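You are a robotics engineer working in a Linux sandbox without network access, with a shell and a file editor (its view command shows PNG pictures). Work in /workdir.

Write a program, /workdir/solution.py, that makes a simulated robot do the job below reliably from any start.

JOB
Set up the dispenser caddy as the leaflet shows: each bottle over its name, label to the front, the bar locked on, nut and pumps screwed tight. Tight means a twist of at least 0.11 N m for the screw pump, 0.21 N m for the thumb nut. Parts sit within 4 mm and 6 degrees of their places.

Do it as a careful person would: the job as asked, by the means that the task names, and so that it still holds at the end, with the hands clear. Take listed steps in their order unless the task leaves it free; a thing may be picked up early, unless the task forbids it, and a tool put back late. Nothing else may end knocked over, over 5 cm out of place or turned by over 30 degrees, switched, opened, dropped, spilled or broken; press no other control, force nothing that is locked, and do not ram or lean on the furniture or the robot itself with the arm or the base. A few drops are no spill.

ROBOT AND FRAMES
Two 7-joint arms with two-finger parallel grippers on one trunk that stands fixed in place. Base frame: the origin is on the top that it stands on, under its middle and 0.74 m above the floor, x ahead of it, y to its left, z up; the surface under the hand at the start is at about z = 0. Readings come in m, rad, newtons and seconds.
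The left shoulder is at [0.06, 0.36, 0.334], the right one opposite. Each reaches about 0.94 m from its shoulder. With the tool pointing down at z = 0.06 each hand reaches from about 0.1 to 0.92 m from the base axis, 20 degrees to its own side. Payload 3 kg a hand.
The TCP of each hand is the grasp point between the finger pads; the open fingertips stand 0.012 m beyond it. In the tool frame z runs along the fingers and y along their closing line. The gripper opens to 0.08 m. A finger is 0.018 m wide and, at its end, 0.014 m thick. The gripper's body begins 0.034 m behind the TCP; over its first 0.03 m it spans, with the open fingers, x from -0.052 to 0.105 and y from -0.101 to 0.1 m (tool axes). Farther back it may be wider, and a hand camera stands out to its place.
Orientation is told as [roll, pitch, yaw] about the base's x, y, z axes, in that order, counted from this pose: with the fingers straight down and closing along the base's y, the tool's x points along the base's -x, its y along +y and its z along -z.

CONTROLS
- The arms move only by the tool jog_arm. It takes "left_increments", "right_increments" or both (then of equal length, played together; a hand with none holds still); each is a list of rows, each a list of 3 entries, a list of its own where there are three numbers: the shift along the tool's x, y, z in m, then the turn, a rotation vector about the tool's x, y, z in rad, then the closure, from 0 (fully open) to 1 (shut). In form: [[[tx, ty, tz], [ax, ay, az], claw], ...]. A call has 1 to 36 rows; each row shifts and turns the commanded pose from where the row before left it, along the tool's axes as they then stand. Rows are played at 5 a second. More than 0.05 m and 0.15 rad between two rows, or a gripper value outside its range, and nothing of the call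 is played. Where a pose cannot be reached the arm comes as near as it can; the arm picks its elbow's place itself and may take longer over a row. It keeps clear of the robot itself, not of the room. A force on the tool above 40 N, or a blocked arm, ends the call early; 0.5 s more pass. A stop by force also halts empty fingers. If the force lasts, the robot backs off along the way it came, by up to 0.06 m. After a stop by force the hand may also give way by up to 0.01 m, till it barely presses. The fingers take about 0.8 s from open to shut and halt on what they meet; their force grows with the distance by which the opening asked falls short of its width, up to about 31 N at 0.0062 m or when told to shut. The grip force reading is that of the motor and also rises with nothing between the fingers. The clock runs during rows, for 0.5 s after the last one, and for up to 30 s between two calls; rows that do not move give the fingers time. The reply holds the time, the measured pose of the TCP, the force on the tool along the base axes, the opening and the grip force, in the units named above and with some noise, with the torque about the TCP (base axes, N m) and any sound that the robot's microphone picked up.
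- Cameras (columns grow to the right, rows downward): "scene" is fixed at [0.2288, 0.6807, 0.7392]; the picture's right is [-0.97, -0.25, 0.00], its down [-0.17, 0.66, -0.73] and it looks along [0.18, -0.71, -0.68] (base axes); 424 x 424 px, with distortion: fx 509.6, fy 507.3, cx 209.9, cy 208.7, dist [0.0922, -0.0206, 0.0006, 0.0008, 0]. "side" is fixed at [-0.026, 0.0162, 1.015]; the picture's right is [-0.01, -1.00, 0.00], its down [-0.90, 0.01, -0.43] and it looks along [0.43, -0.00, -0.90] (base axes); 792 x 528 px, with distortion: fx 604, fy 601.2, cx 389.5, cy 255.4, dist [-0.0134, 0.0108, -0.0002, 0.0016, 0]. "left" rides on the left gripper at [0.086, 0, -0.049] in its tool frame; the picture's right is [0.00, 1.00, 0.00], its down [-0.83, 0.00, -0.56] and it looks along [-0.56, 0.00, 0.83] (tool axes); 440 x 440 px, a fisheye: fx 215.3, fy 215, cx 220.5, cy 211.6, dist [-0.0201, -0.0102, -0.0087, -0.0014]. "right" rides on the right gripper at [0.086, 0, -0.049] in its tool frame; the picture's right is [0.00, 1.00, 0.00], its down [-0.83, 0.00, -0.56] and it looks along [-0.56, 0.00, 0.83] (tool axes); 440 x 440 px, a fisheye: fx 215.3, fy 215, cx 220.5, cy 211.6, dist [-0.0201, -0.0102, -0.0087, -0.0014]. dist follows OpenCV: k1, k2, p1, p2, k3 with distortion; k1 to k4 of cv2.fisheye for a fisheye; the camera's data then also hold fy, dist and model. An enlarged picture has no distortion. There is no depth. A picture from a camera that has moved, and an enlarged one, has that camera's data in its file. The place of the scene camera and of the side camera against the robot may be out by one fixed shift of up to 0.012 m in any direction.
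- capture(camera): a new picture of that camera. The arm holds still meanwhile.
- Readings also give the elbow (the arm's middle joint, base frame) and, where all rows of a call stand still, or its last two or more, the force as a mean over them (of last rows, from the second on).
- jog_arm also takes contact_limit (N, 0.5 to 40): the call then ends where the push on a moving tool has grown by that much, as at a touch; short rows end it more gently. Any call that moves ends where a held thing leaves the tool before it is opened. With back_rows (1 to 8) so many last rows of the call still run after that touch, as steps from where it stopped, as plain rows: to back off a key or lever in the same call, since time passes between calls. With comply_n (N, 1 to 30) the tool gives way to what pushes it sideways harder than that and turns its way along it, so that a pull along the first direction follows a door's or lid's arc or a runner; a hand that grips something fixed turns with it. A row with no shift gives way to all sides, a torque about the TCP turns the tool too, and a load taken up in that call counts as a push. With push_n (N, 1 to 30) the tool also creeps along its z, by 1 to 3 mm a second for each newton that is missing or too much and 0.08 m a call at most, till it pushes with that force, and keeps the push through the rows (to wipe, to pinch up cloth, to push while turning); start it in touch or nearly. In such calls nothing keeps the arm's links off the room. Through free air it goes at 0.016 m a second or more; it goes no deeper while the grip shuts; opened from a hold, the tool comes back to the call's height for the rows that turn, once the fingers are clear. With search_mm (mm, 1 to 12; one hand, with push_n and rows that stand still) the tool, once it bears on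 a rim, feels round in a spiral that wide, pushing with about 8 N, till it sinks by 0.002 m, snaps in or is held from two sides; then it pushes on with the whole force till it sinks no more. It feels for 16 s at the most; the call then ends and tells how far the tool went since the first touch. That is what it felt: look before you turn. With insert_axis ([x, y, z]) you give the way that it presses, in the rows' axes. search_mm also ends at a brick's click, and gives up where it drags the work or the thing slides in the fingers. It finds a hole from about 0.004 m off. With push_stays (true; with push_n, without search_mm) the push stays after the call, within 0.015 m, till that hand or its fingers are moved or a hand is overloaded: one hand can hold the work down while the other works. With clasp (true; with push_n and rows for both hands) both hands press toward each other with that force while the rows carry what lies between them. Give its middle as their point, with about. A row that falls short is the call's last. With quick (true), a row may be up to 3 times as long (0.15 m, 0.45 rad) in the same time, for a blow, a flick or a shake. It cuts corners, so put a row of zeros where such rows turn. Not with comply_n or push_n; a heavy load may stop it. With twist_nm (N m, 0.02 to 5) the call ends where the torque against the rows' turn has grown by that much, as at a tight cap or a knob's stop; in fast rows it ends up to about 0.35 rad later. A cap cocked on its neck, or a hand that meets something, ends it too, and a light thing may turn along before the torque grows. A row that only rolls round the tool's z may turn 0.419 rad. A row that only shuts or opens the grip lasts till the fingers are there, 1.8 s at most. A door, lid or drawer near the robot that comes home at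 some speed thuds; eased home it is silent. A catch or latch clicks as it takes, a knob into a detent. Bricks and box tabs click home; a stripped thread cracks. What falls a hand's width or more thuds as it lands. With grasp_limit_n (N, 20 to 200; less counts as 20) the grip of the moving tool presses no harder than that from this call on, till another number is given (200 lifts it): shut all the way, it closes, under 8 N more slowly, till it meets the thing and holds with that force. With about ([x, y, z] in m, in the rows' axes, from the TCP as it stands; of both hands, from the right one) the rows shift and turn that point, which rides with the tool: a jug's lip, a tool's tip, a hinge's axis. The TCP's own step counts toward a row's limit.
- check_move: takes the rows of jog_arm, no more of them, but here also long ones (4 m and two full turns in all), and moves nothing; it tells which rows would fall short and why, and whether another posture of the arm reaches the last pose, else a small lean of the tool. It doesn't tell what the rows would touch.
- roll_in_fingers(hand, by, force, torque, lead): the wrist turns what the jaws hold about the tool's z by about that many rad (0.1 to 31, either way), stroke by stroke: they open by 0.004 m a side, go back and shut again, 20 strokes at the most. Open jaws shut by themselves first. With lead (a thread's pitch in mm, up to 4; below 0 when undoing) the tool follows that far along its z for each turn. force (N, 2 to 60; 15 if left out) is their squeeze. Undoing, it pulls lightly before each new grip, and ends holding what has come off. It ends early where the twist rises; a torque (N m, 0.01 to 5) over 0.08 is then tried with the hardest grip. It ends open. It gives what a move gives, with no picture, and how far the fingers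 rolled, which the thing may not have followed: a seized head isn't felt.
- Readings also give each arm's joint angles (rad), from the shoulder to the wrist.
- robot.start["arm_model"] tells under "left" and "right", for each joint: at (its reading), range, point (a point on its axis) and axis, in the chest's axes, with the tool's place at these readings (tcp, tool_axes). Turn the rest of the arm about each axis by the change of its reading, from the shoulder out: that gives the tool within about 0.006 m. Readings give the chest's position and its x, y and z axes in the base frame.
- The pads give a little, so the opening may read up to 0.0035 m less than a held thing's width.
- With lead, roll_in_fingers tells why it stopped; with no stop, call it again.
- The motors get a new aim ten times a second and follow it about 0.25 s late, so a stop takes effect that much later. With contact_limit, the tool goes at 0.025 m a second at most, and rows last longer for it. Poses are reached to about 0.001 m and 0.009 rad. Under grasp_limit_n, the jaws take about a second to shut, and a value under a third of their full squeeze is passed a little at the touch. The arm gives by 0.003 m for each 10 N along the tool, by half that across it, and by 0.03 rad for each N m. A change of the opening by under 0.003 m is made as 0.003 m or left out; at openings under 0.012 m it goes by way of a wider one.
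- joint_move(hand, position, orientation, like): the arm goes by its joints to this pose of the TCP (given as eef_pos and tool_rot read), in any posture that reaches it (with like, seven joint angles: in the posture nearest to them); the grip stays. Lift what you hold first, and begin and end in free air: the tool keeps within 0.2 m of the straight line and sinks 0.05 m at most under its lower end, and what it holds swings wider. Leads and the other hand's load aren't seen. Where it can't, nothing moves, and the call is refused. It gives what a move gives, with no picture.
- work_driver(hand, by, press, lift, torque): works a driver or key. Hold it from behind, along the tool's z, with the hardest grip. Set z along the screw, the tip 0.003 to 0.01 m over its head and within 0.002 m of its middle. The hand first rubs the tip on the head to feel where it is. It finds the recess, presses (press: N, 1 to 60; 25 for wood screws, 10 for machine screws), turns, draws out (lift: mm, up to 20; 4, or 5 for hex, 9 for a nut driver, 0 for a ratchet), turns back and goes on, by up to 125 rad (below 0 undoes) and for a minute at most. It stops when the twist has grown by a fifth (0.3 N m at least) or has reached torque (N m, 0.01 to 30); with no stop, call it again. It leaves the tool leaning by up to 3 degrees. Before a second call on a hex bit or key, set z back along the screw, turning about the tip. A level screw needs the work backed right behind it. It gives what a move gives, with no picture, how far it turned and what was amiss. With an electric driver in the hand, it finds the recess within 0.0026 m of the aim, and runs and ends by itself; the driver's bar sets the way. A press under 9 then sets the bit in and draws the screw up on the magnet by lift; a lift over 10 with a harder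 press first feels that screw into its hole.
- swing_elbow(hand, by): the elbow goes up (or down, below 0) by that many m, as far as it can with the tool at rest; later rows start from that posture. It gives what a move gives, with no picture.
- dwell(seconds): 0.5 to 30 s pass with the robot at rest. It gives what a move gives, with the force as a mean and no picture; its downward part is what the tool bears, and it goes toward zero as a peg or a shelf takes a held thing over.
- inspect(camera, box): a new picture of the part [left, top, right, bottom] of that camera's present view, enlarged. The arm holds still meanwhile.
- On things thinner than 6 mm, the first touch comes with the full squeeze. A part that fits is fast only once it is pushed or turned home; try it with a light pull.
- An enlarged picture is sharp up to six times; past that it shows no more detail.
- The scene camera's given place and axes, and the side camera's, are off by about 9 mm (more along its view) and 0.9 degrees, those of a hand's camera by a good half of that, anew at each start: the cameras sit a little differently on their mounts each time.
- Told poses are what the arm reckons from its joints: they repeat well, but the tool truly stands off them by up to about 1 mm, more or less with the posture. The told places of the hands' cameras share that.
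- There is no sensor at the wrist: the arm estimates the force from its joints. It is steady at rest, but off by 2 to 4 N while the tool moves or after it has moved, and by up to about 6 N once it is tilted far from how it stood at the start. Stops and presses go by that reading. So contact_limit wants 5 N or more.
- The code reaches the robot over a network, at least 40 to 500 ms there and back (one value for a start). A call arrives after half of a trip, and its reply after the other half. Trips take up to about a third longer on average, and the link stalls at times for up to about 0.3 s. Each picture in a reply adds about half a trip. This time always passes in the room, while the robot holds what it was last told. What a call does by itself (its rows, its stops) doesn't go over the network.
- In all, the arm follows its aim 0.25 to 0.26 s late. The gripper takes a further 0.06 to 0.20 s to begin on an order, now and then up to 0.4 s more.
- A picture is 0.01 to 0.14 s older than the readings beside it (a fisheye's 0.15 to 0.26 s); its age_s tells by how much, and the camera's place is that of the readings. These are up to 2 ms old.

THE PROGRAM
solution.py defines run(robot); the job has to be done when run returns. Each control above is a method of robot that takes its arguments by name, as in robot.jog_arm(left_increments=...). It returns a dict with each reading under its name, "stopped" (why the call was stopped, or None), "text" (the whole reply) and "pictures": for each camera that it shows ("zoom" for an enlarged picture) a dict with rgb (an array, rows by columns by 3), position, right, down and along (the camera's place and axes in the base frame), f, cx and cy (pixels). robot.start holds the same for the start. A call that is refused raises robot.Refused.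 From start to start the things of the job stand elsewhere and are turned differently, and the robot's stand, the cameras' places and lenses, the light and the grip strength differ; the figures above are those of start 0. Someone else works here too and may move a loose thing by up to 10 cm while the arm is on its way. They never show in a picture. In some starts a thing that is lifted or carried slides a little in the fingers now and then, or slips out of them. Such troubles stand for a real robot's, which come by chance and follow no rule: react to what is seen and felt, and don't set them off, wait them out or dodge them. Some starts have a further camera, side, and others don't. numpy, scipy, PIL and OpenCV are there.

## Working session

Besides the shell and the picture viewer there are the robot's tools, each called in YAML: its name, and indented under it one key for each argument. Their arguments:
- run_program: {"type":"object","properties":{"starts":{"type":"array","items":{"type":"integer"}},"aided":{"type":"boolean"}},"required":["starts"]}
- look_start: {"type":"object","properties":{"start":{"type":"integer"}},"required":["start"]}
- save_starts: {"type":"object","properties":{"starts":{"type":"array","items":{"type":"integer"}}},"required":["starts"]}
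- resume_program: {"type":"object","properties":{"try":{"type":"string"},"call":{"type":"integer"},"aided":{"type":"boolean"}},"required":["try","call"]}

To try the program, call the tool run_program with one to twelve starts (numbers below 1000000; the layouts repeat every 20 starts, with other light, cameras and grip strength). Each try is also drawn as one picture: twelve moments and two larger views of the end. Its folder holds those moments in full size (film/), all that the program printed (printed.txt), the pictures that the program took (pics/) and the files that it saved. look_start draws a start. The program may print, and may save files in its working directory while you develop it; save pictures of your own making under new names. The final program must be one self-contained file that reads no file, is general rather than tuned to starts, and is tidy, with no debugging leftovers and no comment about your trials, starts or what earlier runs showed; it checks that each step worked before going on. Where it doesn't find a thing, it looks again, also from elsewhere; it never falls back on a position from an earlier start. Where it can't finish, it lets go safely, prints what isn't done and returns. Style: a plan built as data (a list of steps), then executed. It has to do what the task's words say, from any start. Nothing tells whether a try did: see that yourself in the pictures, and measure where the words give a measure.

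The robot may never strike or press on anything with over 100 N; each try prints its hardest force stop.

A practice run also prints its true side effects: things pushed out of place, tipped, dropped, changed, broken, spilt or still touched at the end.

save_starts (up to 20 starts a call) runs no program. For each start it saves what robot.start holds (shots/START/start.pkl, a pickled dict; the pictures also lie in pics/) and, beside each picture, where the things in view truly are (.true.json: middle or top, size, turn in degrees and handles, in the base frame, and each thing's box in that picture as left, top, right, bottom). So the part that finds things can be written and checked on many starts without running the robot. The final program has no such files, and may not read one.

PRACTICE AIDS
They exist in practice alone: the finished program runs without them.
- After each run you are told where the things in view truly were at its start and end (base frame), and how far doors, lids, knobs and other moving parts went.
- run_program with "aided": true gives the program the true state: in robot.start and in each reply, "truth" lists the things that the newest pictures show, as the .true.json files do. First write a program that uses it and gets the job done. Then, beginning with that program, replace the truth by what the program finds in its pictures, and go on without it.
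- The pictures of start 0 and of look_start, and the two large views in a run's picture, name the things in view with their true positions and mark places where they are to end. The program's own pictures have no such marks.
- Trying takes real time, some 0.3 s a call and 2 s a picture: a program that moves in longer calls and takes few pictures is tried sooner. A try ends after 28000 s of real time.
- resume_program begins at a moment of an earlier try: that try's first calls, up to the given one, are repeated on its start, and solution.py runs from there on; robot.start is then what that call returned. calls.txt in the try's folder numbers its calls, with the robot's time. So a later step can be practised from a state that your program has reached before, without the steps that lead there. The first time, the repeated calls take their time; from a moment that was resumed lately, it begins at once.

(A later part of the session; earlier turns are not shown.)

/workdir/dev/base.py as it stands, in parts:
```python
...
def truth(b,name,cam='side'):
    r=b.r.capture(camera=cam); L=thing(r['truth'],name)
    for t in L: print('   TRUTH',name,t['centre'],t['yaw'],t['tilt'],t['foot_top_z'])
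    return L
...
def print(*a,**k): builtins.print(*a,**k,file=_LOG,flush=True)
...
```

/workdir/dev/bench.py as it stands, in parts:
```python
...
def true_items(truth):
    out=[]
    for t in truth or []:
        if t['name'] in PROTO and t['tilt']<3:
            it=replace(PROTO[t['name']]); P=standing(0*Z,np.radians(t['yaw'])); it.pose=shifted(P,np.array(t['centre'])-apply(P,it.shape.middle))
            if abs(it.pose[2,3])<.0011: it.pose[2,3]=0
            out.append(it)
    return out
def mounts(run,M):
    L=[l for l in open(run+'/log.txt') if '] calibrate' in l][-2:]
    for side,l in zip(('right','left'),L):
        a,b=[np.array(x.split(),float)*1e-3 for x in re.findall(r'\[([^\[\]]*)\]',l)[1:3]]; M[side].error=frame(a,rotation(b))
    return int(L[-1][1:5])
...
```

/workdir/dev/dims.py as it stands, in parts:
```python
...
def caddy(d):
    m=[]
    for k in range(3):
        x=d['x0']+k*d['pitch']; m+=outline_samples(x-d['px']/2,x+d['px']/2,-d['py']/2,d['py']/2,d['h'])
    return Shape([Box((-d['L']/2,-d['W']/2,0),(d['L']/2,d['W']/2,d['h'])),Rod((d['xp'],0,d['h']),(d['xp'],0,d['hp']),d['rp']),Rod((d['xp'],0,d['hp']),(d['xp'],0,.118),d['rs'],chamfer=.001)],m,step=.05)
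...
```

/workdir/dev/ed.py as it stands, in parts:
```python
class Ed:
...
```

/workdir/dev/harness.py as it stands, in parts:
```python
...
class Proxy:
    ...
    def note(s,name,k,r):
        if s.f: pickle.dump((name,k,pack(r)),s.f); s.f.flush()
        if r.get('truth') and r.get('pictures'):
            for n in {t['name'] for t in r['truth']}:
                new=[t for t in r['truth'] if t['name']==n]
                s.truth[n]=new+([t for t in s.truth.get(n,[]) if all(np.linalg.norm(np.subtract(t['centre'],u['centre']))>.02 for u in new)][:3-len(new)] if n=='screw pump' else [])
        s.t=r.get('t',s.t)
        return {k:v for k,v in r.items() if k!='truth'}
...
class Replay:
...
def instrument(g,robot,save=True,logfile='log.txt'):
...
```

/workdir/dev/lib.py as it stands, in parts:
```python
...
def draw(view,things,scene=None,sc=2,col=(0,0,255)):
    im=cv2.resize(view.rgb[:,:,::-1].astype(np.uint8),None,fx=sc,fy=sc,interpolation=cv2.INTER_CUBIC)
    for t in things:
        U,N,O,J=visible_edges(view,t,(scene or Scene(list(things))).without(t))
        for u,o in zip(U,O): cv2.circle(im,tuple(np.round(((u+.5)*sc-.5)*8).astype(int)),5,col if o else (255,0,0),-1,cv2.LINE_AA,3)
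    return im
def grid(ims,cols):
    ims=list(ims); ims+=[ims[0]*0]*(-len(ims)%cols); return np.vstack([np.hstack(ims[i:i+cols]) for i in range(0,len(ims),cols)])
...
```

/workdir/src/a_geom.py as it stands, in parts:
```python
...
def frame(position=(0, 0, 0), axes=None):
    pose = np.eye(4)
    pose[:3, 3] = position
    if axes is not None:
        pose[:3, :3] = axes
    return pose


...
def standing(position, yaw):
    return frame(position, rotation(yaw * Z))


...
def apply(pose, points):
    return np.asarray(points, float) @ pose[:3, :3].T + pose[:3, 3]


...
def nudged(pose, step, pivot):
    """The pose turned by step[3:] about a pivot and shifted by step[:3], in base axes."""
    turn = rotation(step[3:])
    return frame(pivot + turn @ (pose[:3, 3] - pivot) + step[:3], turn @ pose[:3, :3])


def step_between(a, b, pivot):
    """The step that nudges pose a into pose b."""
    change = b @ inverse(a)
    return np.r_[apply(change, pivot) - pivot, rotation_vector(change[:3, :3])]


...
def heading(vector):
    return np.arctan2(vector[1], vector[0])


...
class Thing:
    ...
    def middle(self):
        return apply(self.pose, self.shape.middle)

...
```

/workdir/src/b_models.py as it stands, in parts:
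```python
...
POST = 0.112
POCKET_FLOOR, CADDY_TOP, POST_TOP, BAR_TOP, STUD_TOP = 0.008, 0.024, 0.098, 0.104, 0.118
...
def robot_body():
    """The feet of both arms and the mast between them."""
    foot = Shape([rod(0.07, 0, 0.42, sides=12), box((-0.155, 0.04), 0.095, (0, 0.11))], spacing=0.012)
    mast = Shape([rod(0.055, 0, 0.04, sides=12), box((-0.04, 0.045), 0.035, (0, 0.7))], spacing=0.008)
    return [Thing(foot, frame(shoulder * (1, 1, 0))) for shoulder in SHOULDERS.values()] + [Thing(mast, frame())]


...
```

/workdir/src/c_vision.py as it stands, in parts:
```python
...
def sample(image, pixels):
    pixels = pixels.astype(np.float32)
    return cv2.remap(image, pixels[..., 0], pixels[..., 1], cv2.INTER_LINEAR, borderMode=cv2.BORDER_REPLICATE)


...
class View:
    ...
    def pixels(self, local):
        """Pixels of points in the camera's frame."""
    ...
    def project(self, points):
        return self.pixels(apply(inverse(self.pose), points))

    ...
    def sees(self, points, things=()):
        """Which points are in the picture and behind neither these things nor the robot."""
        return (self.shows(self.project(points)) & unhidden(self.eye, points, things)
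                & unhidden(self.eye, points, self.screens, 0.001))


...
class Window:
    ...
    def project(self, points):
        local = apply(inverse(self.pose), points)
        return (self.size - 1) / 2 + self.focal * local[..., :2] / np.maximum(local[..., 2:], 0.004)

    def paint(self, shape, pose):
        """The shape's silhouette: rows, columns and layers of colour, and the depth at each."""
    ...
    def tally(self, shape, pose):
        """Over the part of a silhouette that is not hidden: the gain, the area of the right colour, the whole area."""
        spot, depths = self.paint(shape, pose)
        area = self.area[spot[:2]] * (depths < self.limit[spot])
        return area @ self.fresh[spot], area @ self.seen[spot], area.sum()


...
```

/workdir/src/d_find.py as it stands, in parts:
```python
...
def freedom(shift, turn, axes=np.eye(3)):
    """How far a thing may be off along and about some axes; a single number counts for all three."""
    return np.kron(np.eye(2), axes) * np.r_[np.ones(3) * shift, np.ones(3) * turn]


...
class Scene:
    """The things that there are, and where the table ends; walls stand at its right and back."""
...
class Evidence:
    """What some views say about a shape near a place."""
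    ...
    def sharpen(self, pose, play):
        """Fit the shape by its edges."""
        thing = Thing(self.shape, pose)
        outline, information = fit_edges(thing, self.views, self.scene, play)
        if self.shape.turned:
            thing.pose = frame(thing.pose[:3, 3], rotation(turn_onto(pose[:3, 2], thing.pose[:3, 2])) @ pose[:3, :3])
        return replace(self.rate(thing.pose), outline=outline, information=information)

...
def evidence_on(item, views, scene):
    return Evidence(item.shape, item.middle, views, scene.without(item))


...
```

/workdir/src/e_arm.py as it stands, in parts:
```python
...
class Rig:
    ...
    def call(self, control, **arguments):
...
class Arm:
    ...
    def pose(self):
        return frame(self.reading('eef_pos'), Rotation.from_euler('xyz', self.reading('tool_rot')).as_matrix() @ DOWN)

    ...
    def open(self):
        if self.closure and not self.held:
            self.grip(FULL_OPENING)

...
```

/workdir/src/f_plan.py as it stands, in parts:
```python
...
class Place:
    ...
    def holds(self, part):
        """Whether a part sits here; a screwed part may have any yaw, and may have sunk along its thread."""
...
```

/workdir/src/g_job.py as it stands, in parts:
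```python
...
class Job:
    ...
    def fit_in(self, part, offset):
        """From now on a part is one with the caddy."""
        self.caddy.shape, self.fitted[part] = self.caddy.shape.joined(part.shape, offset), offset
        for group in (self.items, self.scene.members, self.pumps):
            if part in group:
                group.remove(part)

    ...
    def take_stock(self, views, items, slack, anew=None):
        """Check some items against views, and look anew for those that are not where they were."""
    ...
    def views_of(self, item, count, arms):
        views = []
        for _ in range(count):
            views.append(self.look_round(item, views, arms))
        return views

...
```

```bash
cd /workdir/dev && cat > t11.py <<'E'
"""t11.py RUN call,call[,call] ... : take_stock from scratch-ish on recorded views"""
import sys; sys.path.insert(0,'/workdir/dev')
import bench,t6
from bench import *
run='/workdir/runs/'+sys.argv[1]; groups=[list(map(int,a.split(','))) for a in sys.argv[2:]]
V,M=views_of(run,0,max(map(max,groups))+2); n0=mounts(run,M)
for v in V[:6]: v.materials
g=vars(t6); P=harness.instrument(g,harness.Replay(run+'/calls.pkl',0),False,None)
for grp in groups:
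    job=g['Job'](P); job.scene.left,job.scene.right,job.scene.back=.7,-.6,.73
    views=[max((v for v in V if v.i<=c),key=lambda v:v.i) for c in grp]
    P.truth={}
    for v in V:
        if v.i<=views[-1].i and v.truth: P.note('x',{},dict(truth=v.truth,pictures={'a':1}))
    T=[t for ts in P.truth.values() for t in ts]; pumps=list(job.pumps)
    for it in true_items(T):
        tgt=pumps.pop(0) if it.name=='pump' else next(i for i in job.items if i.name==it.name or (it.name=='stand' and i is job.stand))
        tgt.pose=nudged(it.pose,np.r_[.001,-.001,0,0,0,.01],it.middle)
    print('---',grp,[(i.name,i.pose is not None) for i in job.items if i.pose is None])
    for p in [*job.bottles.values(),job.bar,job.nut]:
        if p.pose is not None and p.goals[0].holds(p): job.fit_in(p,p.goals[0].offset if p is not job.nut else frame((POST,0,BAR_TOP)))
    c=np.mean([v.detail.eye+v.detail.pose[:3,2]*.25 for v in views],0)
    for it in job.items:
        if it.pose is None or it is job.leaflet: continue
        if all(v.detail.sees(it.middle[None])[0] for v in views):
            print('ITEM',it.name,g['err'](it)); job.take_stock(views,[it],.001,it); print('  ->',g['err'](it))
    job.take_stock(views,[job.caddy],.001); print('  caddy->',g['err'](job.caddy))
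E
OMP_NUM_THREADS=1 python3 t11.py 027_start18 512,517 625,630 2>&1 | cut -c1-200
```

```text
--- [512, 517] []
ITEM pump stand [ 447. -267.    0.] y-66 t0.0 err[ 1. -1.  0.] dy1 T0
[   0     0    1]  locate pump stand v2 s0.7 m0.78 o0.71 sc252 [ 445.3 -265.4    0. ] y-67 t0.0 err[-0.7  0.6  0. ] dy0 T0
  -> [ 445.3 -265.4    0. ] y-67 t0.0 err[-0.7  0.6  0. ] dy0 T0
ITEM pump [ 447.4 -266.3   94.5] y-66 t0.0 err[ 1. -1.  0.] dy1 T0
[   0     0    3]  locate pump v2 s0.6 m0.81 o0.61 sc30 [ 445.5 -265.2   94. ] y-62 t0.0 err[-0.6 -0.5 -0.5] dy5 T0
  -> [ 445.5 -265.2   94. ] y-62 t0.0 err[-0.6 -0.5 -0.5] dy5 T0
[   0     0    3]  confirm caddy False s-0.1 m0.36 o0.73 [420.  15.   0.] y-104 t0.0 err[ 1.  -1.   3.5] dy1 T0
[   0     0    7]  locate caddy v2 s-1.0 m0.00 o0.00 sc0 None
  caddy-> None
--- [625, 630] []
ITEM caddy [420.  15.   0.] y-104 t0.0 err[ 1.  -1.   3.5] dy1 T0
[   0     0    9]  locate caddy v2 s0.4 m0.66 o0.79 sc250 [417.5  16.4   0. ] y-105 t0.0 err[-1.5  0.4  3.5] dy-0 T0
  -> [417.5  16.4   0. ] y-105 t0.0 err[-1.5  0.4  3.5] dy-0 T0
ITEM pump [426.   40.2 114.5] y-101 t0.0 err[ 1. -1.  0.] dy1 T0
[   0     0   19]  locate pump v2 s0.2 m0.82 o0.61 sc9 [423.5  41.  113. ] y-103 t1.5 err[-1.  -0.1 -1.7] dy-1 T0
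  -> [423.5  41.  113. ] y-103 t1.5 err[-1.  -0.1 -1.7] dy-1 T0
  caddy-> [417.5  16.4   0. ] y-105 t0.0 err[-1.5  0.4  3.5] dy-0 T0
```

```bash
cd /workdir/dev && python3 - <<'E'
import re
s=open('t11.py').read()
s=s.replace("for grp in groups:","""if os.environ.get('DBG'): g['hook'](g,'best_of',lambda r,item,poses,*a:[print('      cand',len(poses),f's{f.support:.2f} m{f.match:.2f} o{f.outline:.2f} sc{f.score*1e4:.1f}',g['err'](item,f.pose)) for f in r])
for grp in groups:""")
s+="""    if os.environ.get('PIC'):
        ims=[]
        for v in views:
            ev=evidence_on(job.caddy,[v],job.scene) if job.caddy.pose is not None else None
            ims+=[cv2.resize(draw(w,[t for t in job.items if t.pose is not None and t is not job.leaflet],sc=1),(500,500),interpolation=cv2.INTER_AREA) for w in (v,v.detail)]
        cv2.imwrite('v/a.png',grid(ims,2))
"""
open('t11.py','w').write(s)
E
DBG=1 PIC=1 OMP_NUM_THREADS=1 python3 t11.py 027_start18 625,630 2>&1 | cut -c1-200
```

```text
--- [625, 630] []
ITEM caddy [420.  15.   0.] y-104 t0.0 err[ 1.  -1.   3.5] dy1 T0
      cand 1 s0.43 m0.66 o0.79 sc250.3 [417.5  16.4   0. ] y-105 t0.0 err[-1.5  0.4  3.5] dy-0 T0
      cand 1 s0.09 m0.37 o0.59 sc52.6 [412.9  -0.7   0. ] y75 t0.0 err[ -6.1 -16.7   3.5] dy180 T0
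[   0     0    2]  locate caddy v2 s0.4 m0.66 o0.79 sc250 [417.5  16.4   0. ] y-105 t0.0 err[-1.5  0.4  3.5] dy-0 T0
  -> [417.5  16.4   0. ] y-105 t0.0 err[-1.5  0.4  3.5] dy-0 T0
ITEM pump [426.   40.2 114.5] y-101 t0.0 err[ 1. -1.  0.] dy1 T0
      cand 8 s0.32 m0.89 o0.41 sc10.5 [423.1  41.1 107.1] y-106 t0.0 err[-1.8  0.6 -7.4] dy-4 T0
      cand 8 s0.29 m0.90 o0.29 sc8.3 [423.2  44.2 102.5] y-125 t0.0 err[ -0.3   6.4 -12. ] dy-23 T0
      cand 8 s0.27 m0.86 o0.36 sc8.2 [420.8  43.5 105.9] y82 t0.0 err[13.9 -0.9 -8.6] dy-176 T0
      cand 8 s0.20 m0.80 o0.47 sc7.2 [422.2  41.9 111.6] y49 t0.0 err[13.2 -7.1 -2.9] dy151 T0
      cand 1 s0.13 m0.76 o0.52 sc5.2 [424.1  41.  114.5] y-94 t0.0 err[-1.1 -1.3  0. ] dy8 T0
      cand 1 s0.13 m0.76 o0.54 sc5.2 [423.7  40.9 114.5] y-103 t0.0 err[-1.2 -0.   0. ] dy-1 T0
      cand 1 s0.12 m0.74 o0.50 sc4.5 [423.2  41.  114.5] y85 t0.0 err[16.3 -2.8  0. ] dy-173 T0
      cand 1 s0.12 m0.74 o0.52 sc4.5 [423.4  40.9 114.5] y50 t0.0 err[14.5 -8.   0. ] dy152 T0
      cand 36 s0.00 m0.60 o0.00 sc0.0 [ 447. -267.   94.] y-66 t0.0 err[ 0.6 -3.7 -0.5] dy13 T0
      cand 36 s0.00 m0.60 o0.00 sc0.0 [ 447. -267.   94.] y-21 t0.0 err[ 5.6 -8.6 -0.5] dy58 T0
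      cand 36 s0.00 m0.60 o0.00 sc0.0 [ 447. -267.   94.] y24 t0.0 err[12.7 -8.4 -0.5] dy103 T0
      cand 36 s0.00 m0.60 o0.00 sc0.0 [ 447. -267.   94.] y69 t0.0 err[17.6 -3.4 -0.5] dy148 T0
      cand 24 s0.32 m0.89 o0.41 sc10.5 [423.1  41.1 107.1] y-106 t0.0 err[-1.8  0.6 -7.4] dy-4 T0
      cand 24 s0.29 m0.90 o0.29 sc8.3 [423.2  44.2 102.5] y-125 t0.0 err[ -0.3   6.4 -12. ] dy-23 T0
      cand 24 s0.27 m0.86 o0.36 sc8.2 [420.8  43.5 105.9] y82 t0.0 err[13.9 -0.9 -8.6] dy-176 T0
      cand 24 s0.20 m0.80 o0.47 sc7.2 [422.2  41.9 111.6] y49 t0.0 err[13.2 -7.1 -2.9] dy151 T0
      cand 2 s-0.04 m0.36 o0.63 sc-0.1 [ 393.3 -206.5   15. ] y128 t90.0 err[-54.   42.4 -64.6] dy-153 T0
      cand 2 s-0.52 m0.12 o0.50 sc-1.8 [ 389.6 -202.9   15. ] y-47 t90.0 err[-59.4  48.8 -52.5] dy32 T0
      cand 2 s-0.19 m0.27 o0.60 sc-0.3 [ 384.4 -210.5   15. ] y-55 t90.0 err[-70.8  48.8 -52.4] dy24 T0
      cand 2 s-0.43 m0.14 o0.50 sc-1.3 [ 385.6 -206.6   15. ] y-52 t90.0 err[-61.6  42.3 -57.5] dy27 T0
      cand 40 s0.21 m0.82 o0.53 sc8.5 [424.8  43.  113. ] y-105 t4.3 err[ 0.8  3.4 -1.8] dy-3 T0
      cand 40 s0.29 m0.86 o0.40 sc9.9 [417.9  44.2 106.8] y80 t13.9 err[15.  -1.4 -4.9] dy-178 T0
      cand 40 s0.28 m0.87 o0.34 sc9.1 [418.8  48.6 103.6] y-121 t21.5 err[-5.9 16.4 -7.7] dy-19 T0
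      cand 40 s0.17 m0.77 o0.47 sc6.4 [423.7  42.3 113.1] y-67 t2.4 err[-0.4 -3.6 -1.7] dy35 T0
[   0     0   11]  locate pump v2 s0.2 m0.82 o0.61 sc9 [423.5  41.  113. ] y-103 t1.5 err[-1.  -0.1 -1.7] dy-1 T0
  -> [423.5  41.  113. ] y-103 t1.5 err[-1.  -0.1 -1.7] dy-1 T0
  caddy-> [417.5  16.4   0. ] y-105 t0.0 err[-1.5  0.4  3.5] dy-0 T0
```

View /workdir/dev/v/a.png

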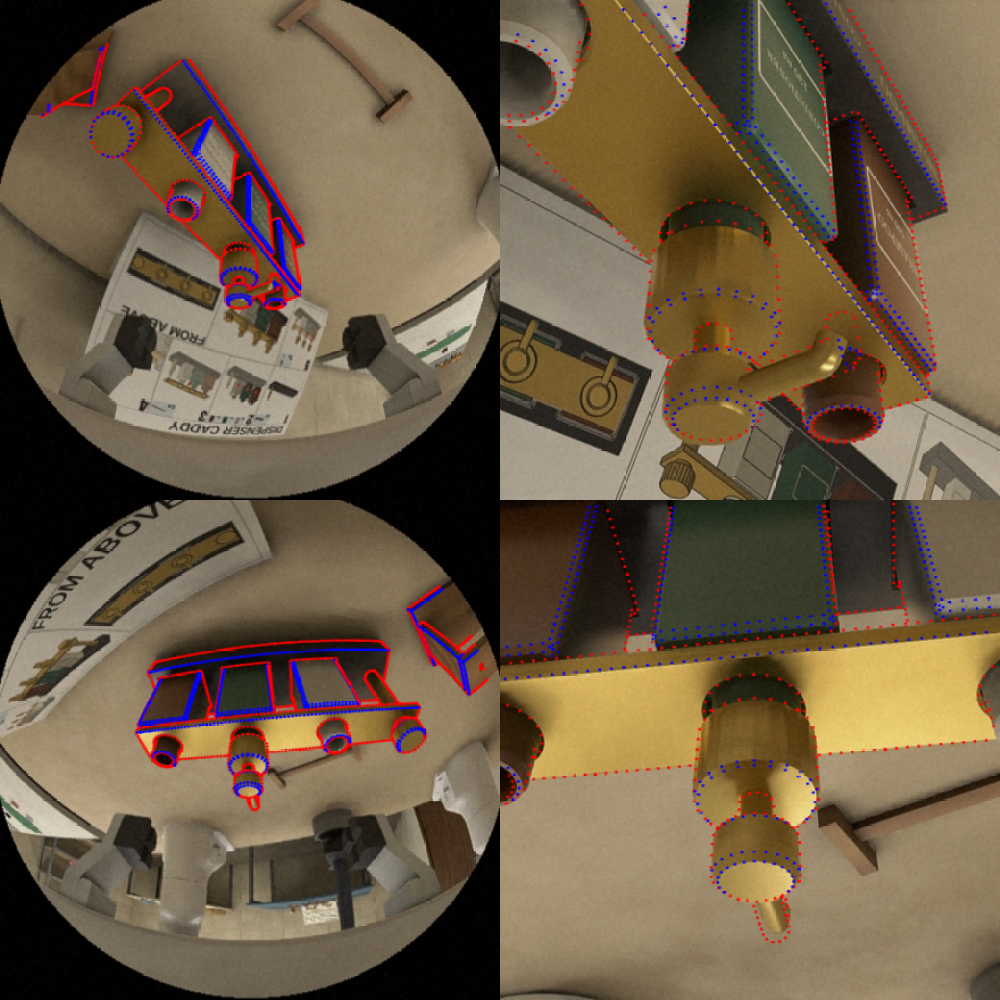

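```bash
cd /workdir/dev && cat >> t11.py <<'E'
    if os.environ.get('WIN'):
        it=[p for p in job.pumps if p.pose is not None and all(v.detail.sees(p.middle[None])[0] for v in views)][0]; ims=[]
        ev=evidence_on(it,views,job.scene)
        for w,v in zip(ev.windows,views):
            rgb=sample(v.rgb,v.pixels(w.rays@v.pose[:3,:3]))[...,::-1].astype(np.uint8)
            ims+=[rgb,np.dstack([w.seen[...,0]*255]*3).astype(np.uint8)]
            for z in (.1145,.107):
                P_=standing(np.r_[it.pose[:2,3],z],heading(it.pose[:3,0])); spot,d=w.paint(it.shape,P_); im=np.dstack([(w.fresh[...,0]+1)*127]*3).astype(np.uint8)
                vis=d<w.limit[spot]; im[spot[0][vis],spot[1][vis],0]=255*(spot[2][vis]==0); im[spot[0][vis],spot[1][vis],1]//=2; ims.append(im); print(z,np.array(w.tally(it.shape,P_))*1e4)
        cv2.imwrite('v/a.png',grid([cv2.resize(i,(300,300),interpolation=cv2.INTER_NEAREST) for i in ims],4))
E
WIN=1 OMP_NUM_THREADS=1 python3 t11.py 027_start18 625,630 2>&1 | cut -c1-200 | tail -4
```

```text
0.1145 [-4.43 13.88 18.35]
0.107 [-1.05 14.3  15.4 ]
0.1145 [10.32 14.52 18.78]
0.107 [11.46 13.86 15.27]
```

View /workdir/dev/v/a.png

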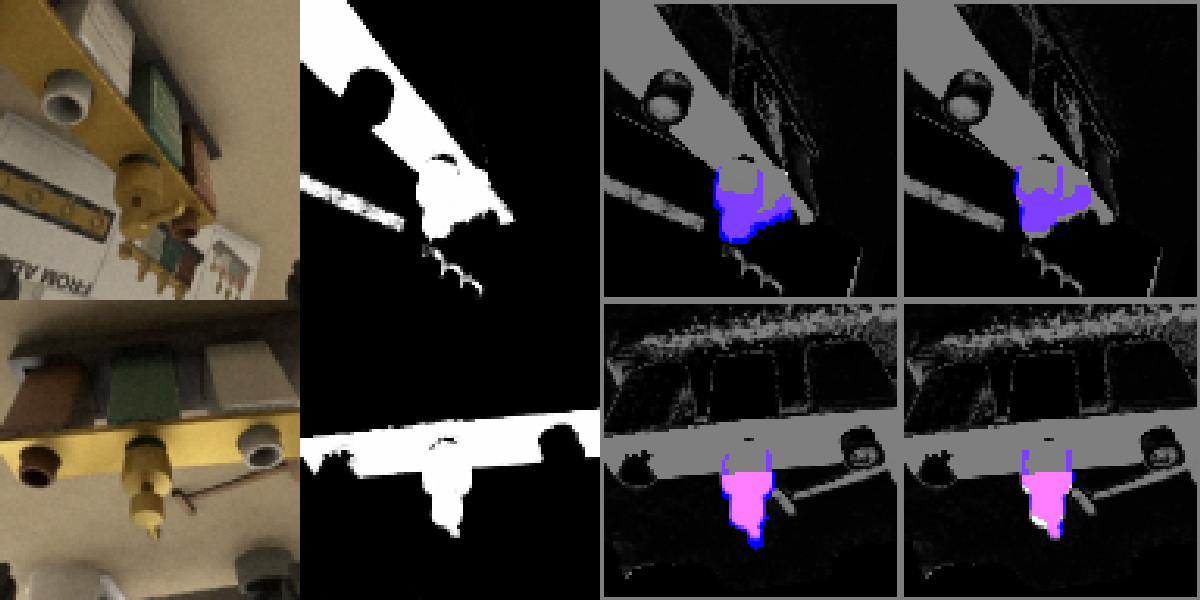

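```bash
cd /workdir/dev && cat ed.py && cat > /tmp/e1.py <<'E'
from ed import Ed
e=Ed('c')
e("""        pixels = (16 * self.project(apply(pose, np.vstack([patch[0] for patch in patches])))).astype(np.int32)
        canvas, first = np.zeros((self.size, self.size, 2), np.float32), 0
        for corners, paint in patches:
            cv2.fillConvexPoly(canvas, cv2.convexHull(pixels[first:first + len(corners)]), paint, shift=4)
            first += len(corners)
        rows, columns = np.nonzero(canvas[..., 0] > 0)
""","""        pixels = (3 * self.project(apply(pose, np.vstack([patch[0] for patch in patches])))).round().astype(np.int32)
        fine, first = np.zeros((3 * self.size, 3 * self.size, 2), np.float32), 0
        for corners, paint in patches:
            cv2.fillConvexPoly(fine, cv2.convexHull(pixels[first:first + len(corners)]), paint)
            first += len(corners)
        canvas = fine[::3, ::3]
        rows, columns = np.nonzero(canvas[..., 0] > 0)
""")
E
PYTHONPATH=. python3 /tmp/e1.py; DBG=1 WIN=1 OMP_NUM_THREADS=1 python3 t11.py 027_start18 625,630 2>&1 | cut -c1-200
```

```text
class Ed:
    def __init__(s,name): s.p='/workdir/'+(name if '/' in name else __import__('glob').glob(f'/workdir/src/{name}_*.py')[0][9:]); s.s=open(s.p).read()
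    def __call__(s,a,b):
        assert a in s.s,'NOT FOUND: '+a; s.s=s.s.replace(a,b); s.save()
    def between(s,a,b,new):
        i=s.s.index(a); k=s.s.index(b,i) if b else len(s.s); s.s=s.s[:i]+new+s.s[k:]; s.save()
    def save(s): open(s.p,'w').write(s.s)
--- [625, 630] []
ITEM caddy [420.  15.   0.] y-104 t0.0 err[ 1.  -1.   3.5] dy1 T0
      cand 1 s0.50 m0.70 o0.79 sc277.6 [417.5  16.4   0. ] y-105 t0.0 err[-1.5  0.4  3.5] dy-0 T0
      cand 1 s0.13 m0.40 o0.59 sc74.4 [412.9  -0.9   0. ] y75 t0.0 err[ -6.1 -16.9   3.5] dy180 T0
[   0     0    2]  locate caddy v2 s0.5 m0.70 o0.79 sc278 [417.5  16.4   0. ] y-105 t0.0 err[-1.5  0.4  3.5] dy-0 T0
  -> [417.5  16.4   0. ] y-105 t0.0 err[-1.5  0.4  3.5] dy-0 T0
ITEM pump [426.   40.2 114.5] y-101 t0.0 err[ 1. -1.  0.] dy1 T0
      cand 8 s0.30 m0.87 o0.45 sc10.2 [421.4  42.2 111.4] y-109 t0.0 err[-3.3  2.1 -3.1] dy-7 T0
      cand 8 s0.29 m0.85 o0.40 sc8.9 [420.7  42.4 110.6] y81 t0.0 err[13.8 -2.1 -3.9] dy-177 T0
      cand 8 s0.28 m0.83 o0.45 sc8.4 [417.9  43.6 108.7] y49 t0.0 err[ 8.8 -5.5 -5.8] dy151 T0
      cand 8 s0.24 m0.80 o0.51 sc7.8 [423.   41.3 113.2] y-71 t0.0 err[-1.7 -4.7 -1.3] dy31 T0
      cand 1 s0.20 m0.80 o0.52 sc7.2 [423.7  40.9 114.5] y-95 t0.0 err[-1.5 -1.3  0. ] dy7 T0
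      cand 1 s0.19 m0.78 o0.50 sc6.4 [423.2  40.9 114.5] y85 t0.0 err[16.4 -2.8  0. ] dy-173 T0
      cand 1 s0.17 m0.76 o0.48 sc5.9 [424.   40.8 114.5] y-61 t0.0 err[-0.  -6.6  0. ] dy41 T0
      cand 1 s0.18 m0.77 o0.53 sc6.1 [423.7  40.9 114.5] y50 t0.0 err[14.7 -8.   0. ] dy152 T0
      cand 36 s0.00 m0.60 o0.00 sc0.0 [ 447. -267.   94.] y-66 t0.0 err[ 0.6 -3.7 -0.5] dy13 T0
      cand 36 s0.00 m0.60 o0.00 sc0.0 [ 447. -267.   94.] y-21 t0.0 err[ 5.6 -8.6 -0.5] dy58 T0
      cand 36 s0.00 m0.60 o0.00 sc0.0 [ 447. -267.   94.] y24 t0.0 err[12.7 -8.4 -0.5] dy103 T0
      cand 36 s0.00 m0.60 o0.00 sc0.0 [ 447. -267.   94.] y69 t0.0 err[17.6 -3.4 -0.5] dy148 T0
      cand 24 s0.30 m0.87 o0.45 sc10.2 [421.4  42.2 111.4] y-109 t0.0 err[-3.3  2.1 -3.1] dy-7 T0
      cand 24 s0.29 m0.85 o0.40 sc8.9 [420.7  42.4 110.6] y81 t0.0 err[13.8 -2.1 -3.9] dy-177 T0
      cand 24 s0.28 m0.83 o0.45 sc8.4 [417.9  43.6 108.7] y49 t0.0 err[ 8.8 -5.5 -5.8] dy151 T0
      cand 24 s0.24 m0.80 o0.51 sc7.8 [423.   41.3 113.2] y-71 t0.0 err[-1.7 -4.7 -1.3] dy31 T0
      cand 2 s-0.00 m0.39 o0.62 sc-0.0 [ 393.4 -206.2   15. ] y128 t90.0 err[-54.   42.8 -64.6] dy-153 T0
      cand 2 s-0.49 m0.15 o0.50 sc-1.3 [ 389.4 -203.    15. ] y-47 t90.0 err[-59.7  48.8 -52.5] dy32 T0
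      cand 2 s-0.12 m0.30 o0.55 sc-0.2 [ 391.7 -205.7   15. ] y-55 t90.0 err[-63.4  53.7 -52.4] dy24 T0
      cand 2 s-0.35 m0.17 o0.48 sc-0.7 [ 382.2 -211.5   15. ] y-47 t90.0 err[-63.5  36.7 -57.5] dy32 T0
      cand 40 s0.31 m0.87 o0.61 sc10.8 [423.5  41.  112.9] y-103 t1.6 err[-1.1 -0.2 -1.8] dy-1 T0
      cand 40 s0.20 m0.79 o0.54 sc7.0 [423.7  41.3 112.7] y-130 t2.4 err[ 1.4  4.  -2.1] dy-28 T0
      cand 40 s0.27 m0.83 o0.56 sc8.8 [423.7  41.1 112.8] y84 t2.4 err[17.5 -3.1 -1.4] dy-174 T0
      cand 40 s0.24 m0.81 o0.54 sc8.1 [423.6  41.  113.3] y-60 t1.1 err[-0.1 -6.8 -1.2] dy42 T0
[   0     0   11]  locate pump v2 s0.3 m0.87 o0.61 sc11 [423.5  41.  112.9] y-103 t1.6 err[-1.1 -0.2 -1.8] dy-1 T0
  -> [423.5  41.  112.9] y-103 t1.6 err[-1.1 -0.2 -1.8] dy-1 T0
  caddy-> [417.5  16.4   0. ] y-105 t0.0 err[-1.5  0.4  3.5] dy-0 T0
0.1145 [-3.5  13.39 16.92]
0.107 [-0.54 13.18 13.76]
0.1145 [11.48 14.31 17.25]
0.107 [11.36 13.13 14.05]
```

```bash
cd /workdir/dev && grep -n "refit pump\|locate pump " ../runs/027_start5/log.txt | cut -c1-170 | head -50
```

```text
4:[  21    31   47]  locate pump stand v4 s0.71 o0.50 sc280 [ 442.3 -164.     0. ] y79 t0.0 err[-5.7 -6.   0. ] dy180 T0
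9:[  21    31  130]  locate pump v4 s0.44 o0.56 sc13 [ 456.7 -102.9   94. ] y-113 t0.0 err[-3.8 -6.2 -0.5] dy-4 T0
10:[  21    31  154]  locate pump v4 s0.38 o0.51 sc10 [ 444.3 -164.2   94. ] y177 t0.0 err[ 5.8  2.  -0.5] dy-82 T0
11:[  21    31  161]  locate pump v4 s0.12 o0.60 sc4 [ 401.4 -351.3   15. ] y83 t90.0 err[0.  1.4 0.4] dy0 T90
17:[  66   136  258]  locate pump stand v4 s0.81 o0.78 sc313 [ 444.7 -156.6   -0. ] y79 t0.0 err[-3.3  1.4 -0. ] dy-180 T0
22:[  66   136  308]  locate pump v4 s0.60 o0.69 sc17 [457.2 -94.3  94. ] y-111 t0.0 err[-3.4  2.  -0.5] dy-2 T0
23:[  66   136  315]  locate pump v4 s0.46 o0.79 sc15 [ 398.7 -350.2   15. ] y84 t90.0 err[-2.6  2.4  0.4] dy1 T90
24:[  66   136  325]  locate pump v4 s0.51 o0.69 sc14 [ 445.6 -156.2   94. ] y-102 t0.0 err[-2.4  2.7 -0.5] dy-1 T0
115:[ 495  1105 1220]  locate pump v2 s0.43 o0.58 sc20 [459.6 -95.3  94. ] y-111 t0.0 err[-1.   0.9 -0.5] dy-2 T0
117:[ 508  1131 1235]  refit pump s0.73 o0.56 d [ 0.3 -0.2  0. ] [ 0.   0.  -1.6] [459.9 -95.5  94. ] y-112 t0.0 err[-0.6  1.  -0.5] dy-3 T0
118:[ 519  1150 1254]  refit pump s-0.22 o0.73 d [ 0.1 -0.6 -0.5] [ 0.1 -0.1 -2.9] [441.8 189.4 221.8] y-115 t0.2 err[ 0.5  0.3 -0.8] dy-6 T0
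120:[ 523  1158 1264]  refit pump s-0.14 o0.63 d [ 0.1 -0.2  0.3] [-0.9 -0.9 -0.4] [447.  187.4 132.2] y-116 t1.3 err[ 1.   0.1 -0.5] dy-7 T0
124:[ 542  1191 1295]  locate pump v2 s0.22 o0.37 sc7 [446.3 185.1 111. ] y-133 t0.0 err[ 1.5 -0.6 -3.5] dy-23 T0
125:[ 553  1213 1305]  refit pump s0.56 o0.58 d [-1.5  6.4 -2.4] [ 0.   0.  21.9] [444.8 191.5 108.6] y-111 t0.0 err[-1.8  2.8 -5.9] dy-1 T0
127:[ 565  1242 1334]  refit pump s-0.18 o0.62 d [ 1.2  0.2 -0.5] [ 0.  -0.   1.8] [446.3 188.3 106.7] y71 t0.6 err[ 1.8 -0.8 -5.8] dy1 T0
128:[ 574  1255 1342]  refit pump s0.52 o0.53 d [-5.8  2.7  1.6] [ 0.   0.  13.1] [440.4 190.9 108.3] y84 t0.0 err[-3.4  4.  -4.2] dy14 T0
130:[ 585  1280 1366]  refit pump s-0.11 o0.48 d [-1.   0.6  0.8] [0.  0.  3.3] [439.6 190.8 107.8] y-93 t0.8 err[ 0.3 -3.  -3.7] dy17 T0
131:[ 594  1294 1374]  refit pump s0.62 o0.61 d [-2.3  1.   1.4] [  0.    0.  -16.4] [437.3 191.8 109.2] y-109 t0.0 err[-1.4  0.8 -2.3] dy1 T0
133:[ 606  1322 1404]  refit pump s-0.21 o0.59 d [0.4 0.2 0.3] [ 0. -0.  1.] [438.7 191.3 108.1] y72 t0.6 err[ 0.6  0.4 -1.3] dy1 T0
135:[ 636  1375 1439]  locate pump v2 s0.61 o0.54 sc26 [ 446.8 -157.2   94. ] y-95 t0.0 err[-1.4  0.6 -0.5] dy6 T0
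137:[ 645  1392 1448]  refit pump s0.48 o0.50 d [-0.2 -0.8  0. ] [ 0.   0.  -5.4] [ 446.6 -158.    94. ] y-100 t0.0 err[-1.5  0.6 -0.5] dy1 T0
138:[ 656  1412 1465]  refit pump s-0.22 o0.68 d [0.7 0.2 0.2] [ 0.  -0.2  0.9] [408.1 125.  222.1] y-107 t0.2 err[-0.7 -0.2 -0.4] dy2 T0
140:[ 660  1421 1478]  refit pump s-0.15 o0.63 d [ 1.4 -0.4 -2.1] [ 0.3  2.  -0.4] [407.1 127.  130.7] y-122 t2.0 err[ 0.7 -0.  -1.5] dy1 T0
143:[ 679  1453 1509]  locate pump v2 s0.26 o0.56 sc9 [410.1 126.7 114.1] y-114 t1.3 err[-0.1 -1.  -0.6] dy3 T0
144:[ 687  1468 1516]  refit pump s0.36 o0.61 d [-0.2  1.2 -0.6] [ 0.  0. -3.] [409.9 127.9 113.5] y-117 t0.0 err[-0.3  1.  -1. ] dy0 T0
146:[ 699  1495 1544]  refit pump s0.23 o0.61 d [ 0.4  0.1 -0.3] [-0.   0.   0.2] [410.6 127.1 111.5] y64 t0.6 err[-0.3 -0.  -1.1] dy-0 T0
147:[ 708  1509 1551]  refit pump s0.33 o0.66 d [-0.7  0.8 -0.3] [ 0.   0.  -0.3] [410.  127.9 111.2] y63 t0.0 err[-0.8  0.8 -1.3] dy-1 T0
149:[ 720  1535 1576]  refit pump s0.26 o0.61 d [ 0.2 -0.1  0.5] [ 0.  -0.   0.9] [410.9 127.4 109.7] y-116 t0.5 err[-0.5  0.4 -1.8] dy1 T0
150:[ 729  1548 1583]  refit pump s0.35 o0.62 d [-0.9  0.3  0.2] [ 0.   0.  -0.8] [410.  127.7 109.9] y-116 t0.0 err[-1.2  0.8 -1.6] dy1 T0
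152:[ 741  1576 1613]  refit pump s0.16 o0.56 d [ 0.5  1.1 -0.5] [ 0.  -0.   0.3] [410.5 127.5 108.2] y64 t0.8 err[-0.3  0.7 -1.4] dy0 T0
153:[ 750  1589 1620]  refit pump s0.34 o0.67 d [-1.4  0.1  0.2] [0.  0.  0.1] [409.1 127.5 108.3] y64 t0.0 err[-1.6  0.5 -1.2] dy0 T0
155:[ 762  1615 1645]  refit pump s0.24 o0.48 d [1.5 0.2 0.4] [0.  0.  8.5] [410.1 127.3 107. ] y-107 t0.4 err[-0.6 -0.1 -1.6] dy2 T0
156:[ 771  1629 1652]  refit pump s0.35 o0.66 d [-0.8  0.3  0.1] [0.  0.  0.5] [409.3 127.6 107.1] y-107 t0.0 err[-1.5  0.3 -1.4] dy2 T0
158:[ 783  1651 1672]  refit pump s0.33 o0.60 d [ 0.8  1.7 -1.2] [ 0.   0.  27.4] [410.7 128.9 105.7] y-120 t0.4 err[-0.2  1.6 -2.8] dy-1 T0
160:[ 796  1671 1686]  locate pump v2 s0.58 o0.64 sc21 [ 400.2 -352.1   15. ] y84 t90.0 err[-1.   0.3  0.4] dy1 T90
162:[ 806  1688 1696]  refit pump s0.58 o0.64 d [ 0.7 -0.1  0. ] [ 0.   0.  -0.7] [ 400.9 -352.3   15. ] y84 t90.0 err[-0.5  0.4  0.4] dy1 T90
163:[ 819  1709 1711]  refit pump s0.40 o0.58 d [-0.4 -0.4  0.8] [ 0.1 -0.6 -0.2] [ 282.8 -131.1   41.2] y59 t89.7 err[-0.5 -0.1  0.5] dy-1 T90
166:[ 839  1747 1738]  locate pump v2 s0.44 o0.54 sc15 [ 284.6 -130.    15. ] y60 t90.0 err[1.3 0.8 0.4] dy0 T90
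168:[ 850  1764 1749]  refit pump s0.49 o0.63 d [-2.4 -0.6  0. ] [ 0.  -0.  -0.2] [ 282.2 -130.6   15. ] y60 t90.0 err[-1.1  0.2  0.4] dy0 T90
169:[ 863  1788 1767]  refit pump s-0.49 o0.73 d [-0.2  2.3  1.5] [-0.4  0.1 -3.3] [ 435.  -219.4  198.5] y106 t0.6 err[0.8 1.9 0.9] dy-1 T1
171:[ 869  1795 1774]  refit pump s-0.49 o0.73 d [-0.   2.1  1.8] [-0.8  0.2 -3.8] [ 435.  -219.5  198.7] y105 t1.0 err[0.8 1.6 1.1] dy-2 T1
176:[ 891  1837 1807]  locate pump v4 s0.56 o0.65 sc16 [ 432.8 -219.5   94. ] y108 t0.0 err[-2.5  2.3 -0.5] dy1 T0
178:[ 902  1861 1827]  locate pump v2 s0.40 o0.58 sc12 [437.3 190.9 109. ] y74 t0.3 err[-0.9  0.3 -0.5] dy3 T0
179:[ 910  1878 1835]  refit pump s0.29 o0.64 d [ 0.1  1.2 -0.6] [ 0.   0.  -3.1] [437.5 192.  108.4] y71 t0.0 err[-0.8  1.  -1.1] dy-0 T0
181:[ 922  1904 1862]  refit pump s-0.04 o0.62 d [ 0.4 -1.1 -0.2] [ 0.  -0.   4.8] [438.4 191.4 106.6] y-104 t0.1 err[-0.5  0.6 -1.9] dy0 T0
182:[ 931  1917 1869]  refit pump s0.35 o0.63 d [-1.   0.6  0.5] [ 0.   0.  -0.3] [437.5 192.1 107.1] y-104 t0.0 err[-1.5  1.3 -1.4] dy-0 T0
184:[ 943  1939 1886]  refit pump s0.31 o0.62 d [0.2 1.4 0.1] [-0.   0.  35.1] [438.5 192.9 106.9] y-111 t0.2 err[-0.1  1.3 -1.6] dy-1 T0
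186:[ 956  1957 1900]  locate pump v2 s0.58 o0.58 sc27 [ 434.8 -219.9   94. ] y103 t0.0 err[-0.2  1.1 -0.5] dy-4 T0
188:[ 965  1973 1909]  refit pump s0.67 o0.48 d [-0.3 -1.   0. ] [0.  0.  5.2] [ 434.5 -220.9   94. ] y108 t0.0 err[-0.7  0.9 -0.5] dy1 T0
189:[ 976  1994 1925]  refit pump s0.28 o0.70 d [-1.4  1.1 -0. ] [0.2 0.5 2.7] [379.9  62.4 221.8] y-109 t0.7 err[-0.9  0.5  0.4] dy4 T0
```

```bash
cd /workdir/dev && cat > t12.py <<'E'
"""t12.py RUN call... : pump at truth+fit, cropped"""
import sys; sys.path.insert(0,'/workdir/dev')
from bench import *
run='/workdir/runs/'+sys.argv[1]; C=list(map(int,sys.argv[2:])); V,M=views_of(run,0,max(C)+2); mounts(run,M); ims=[]
for v in V[:6]: v.materials
for c in C:
    v=max((v for v in V if v.i<=c),key=lambda v:v.i); T=true_items(v.truth)
    p=min((t for t in T if t.name=='pump'),key=lambda t:np.linalg.norm(v.detail.project(t.middle)-v.detail.centre)); sc=Scene(robot_body()+[t for t in T if t is not p],.7,-.6,.73)
    f=Evidence(p.shape,p.middle,[v],sc).sharpen(p.pose,freedom(.002,.01)); print(c,f.outline,f.match,step_between(p.pose,f.pose,p.middle)*1e3); p.pose=f.pose
    u=v.detail.project(p.corners[p.shape.corners[:,2]>-.001]); m=(u.min(0)+u.max(0))/2; h=np.ptp(u,axis=0).max()/2+12
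    im=draw(v.detail,[p],sc,sc=3); A=np.array([[2*h*3/520,0,(m[0]-h+.5)*3],[0,2*h*3/520,(m[1]-h+.5)*3]])
    ims.append(cv2.warpAffine(im,A,(520,520),flags=cv2.WARP_INVERSE_MAP|cv2.INTER_LINEAR))
cv2.imwrite('v/a.png',grid(ims,3))
E
OMP_NUM_THREADS=1 python3 t12.py 027_start5 495 508 519 656 956 976
```

```text
495 0.6445971988520346 0.7803814775345351 [-0.63  0.69 -0.32  0.53  1.02  0.18]
508 0.5339387602548187 0.8873702584090083 [-0.45  0.27 -1.1   0.24 -1.19 -0.59]
519 0.6678689078720623 0.8077589259226202 [ 0.05 -0.56 -0.77  1.44 -2.01  0.18]
656 0.6426742605950053 0.8417696719979735 [-0.44  0.15 -0.73  3.18 -0.01  0.73]
956 0.5931156603902202 0.8072026272629891 [ 0.6   0.79 -1.57 -1.86 -2.65  0.21]
976 0.709850044810414 0.7581024658929771 [-0.68  1.1   0.13  4.05  2.51  0.13]
```

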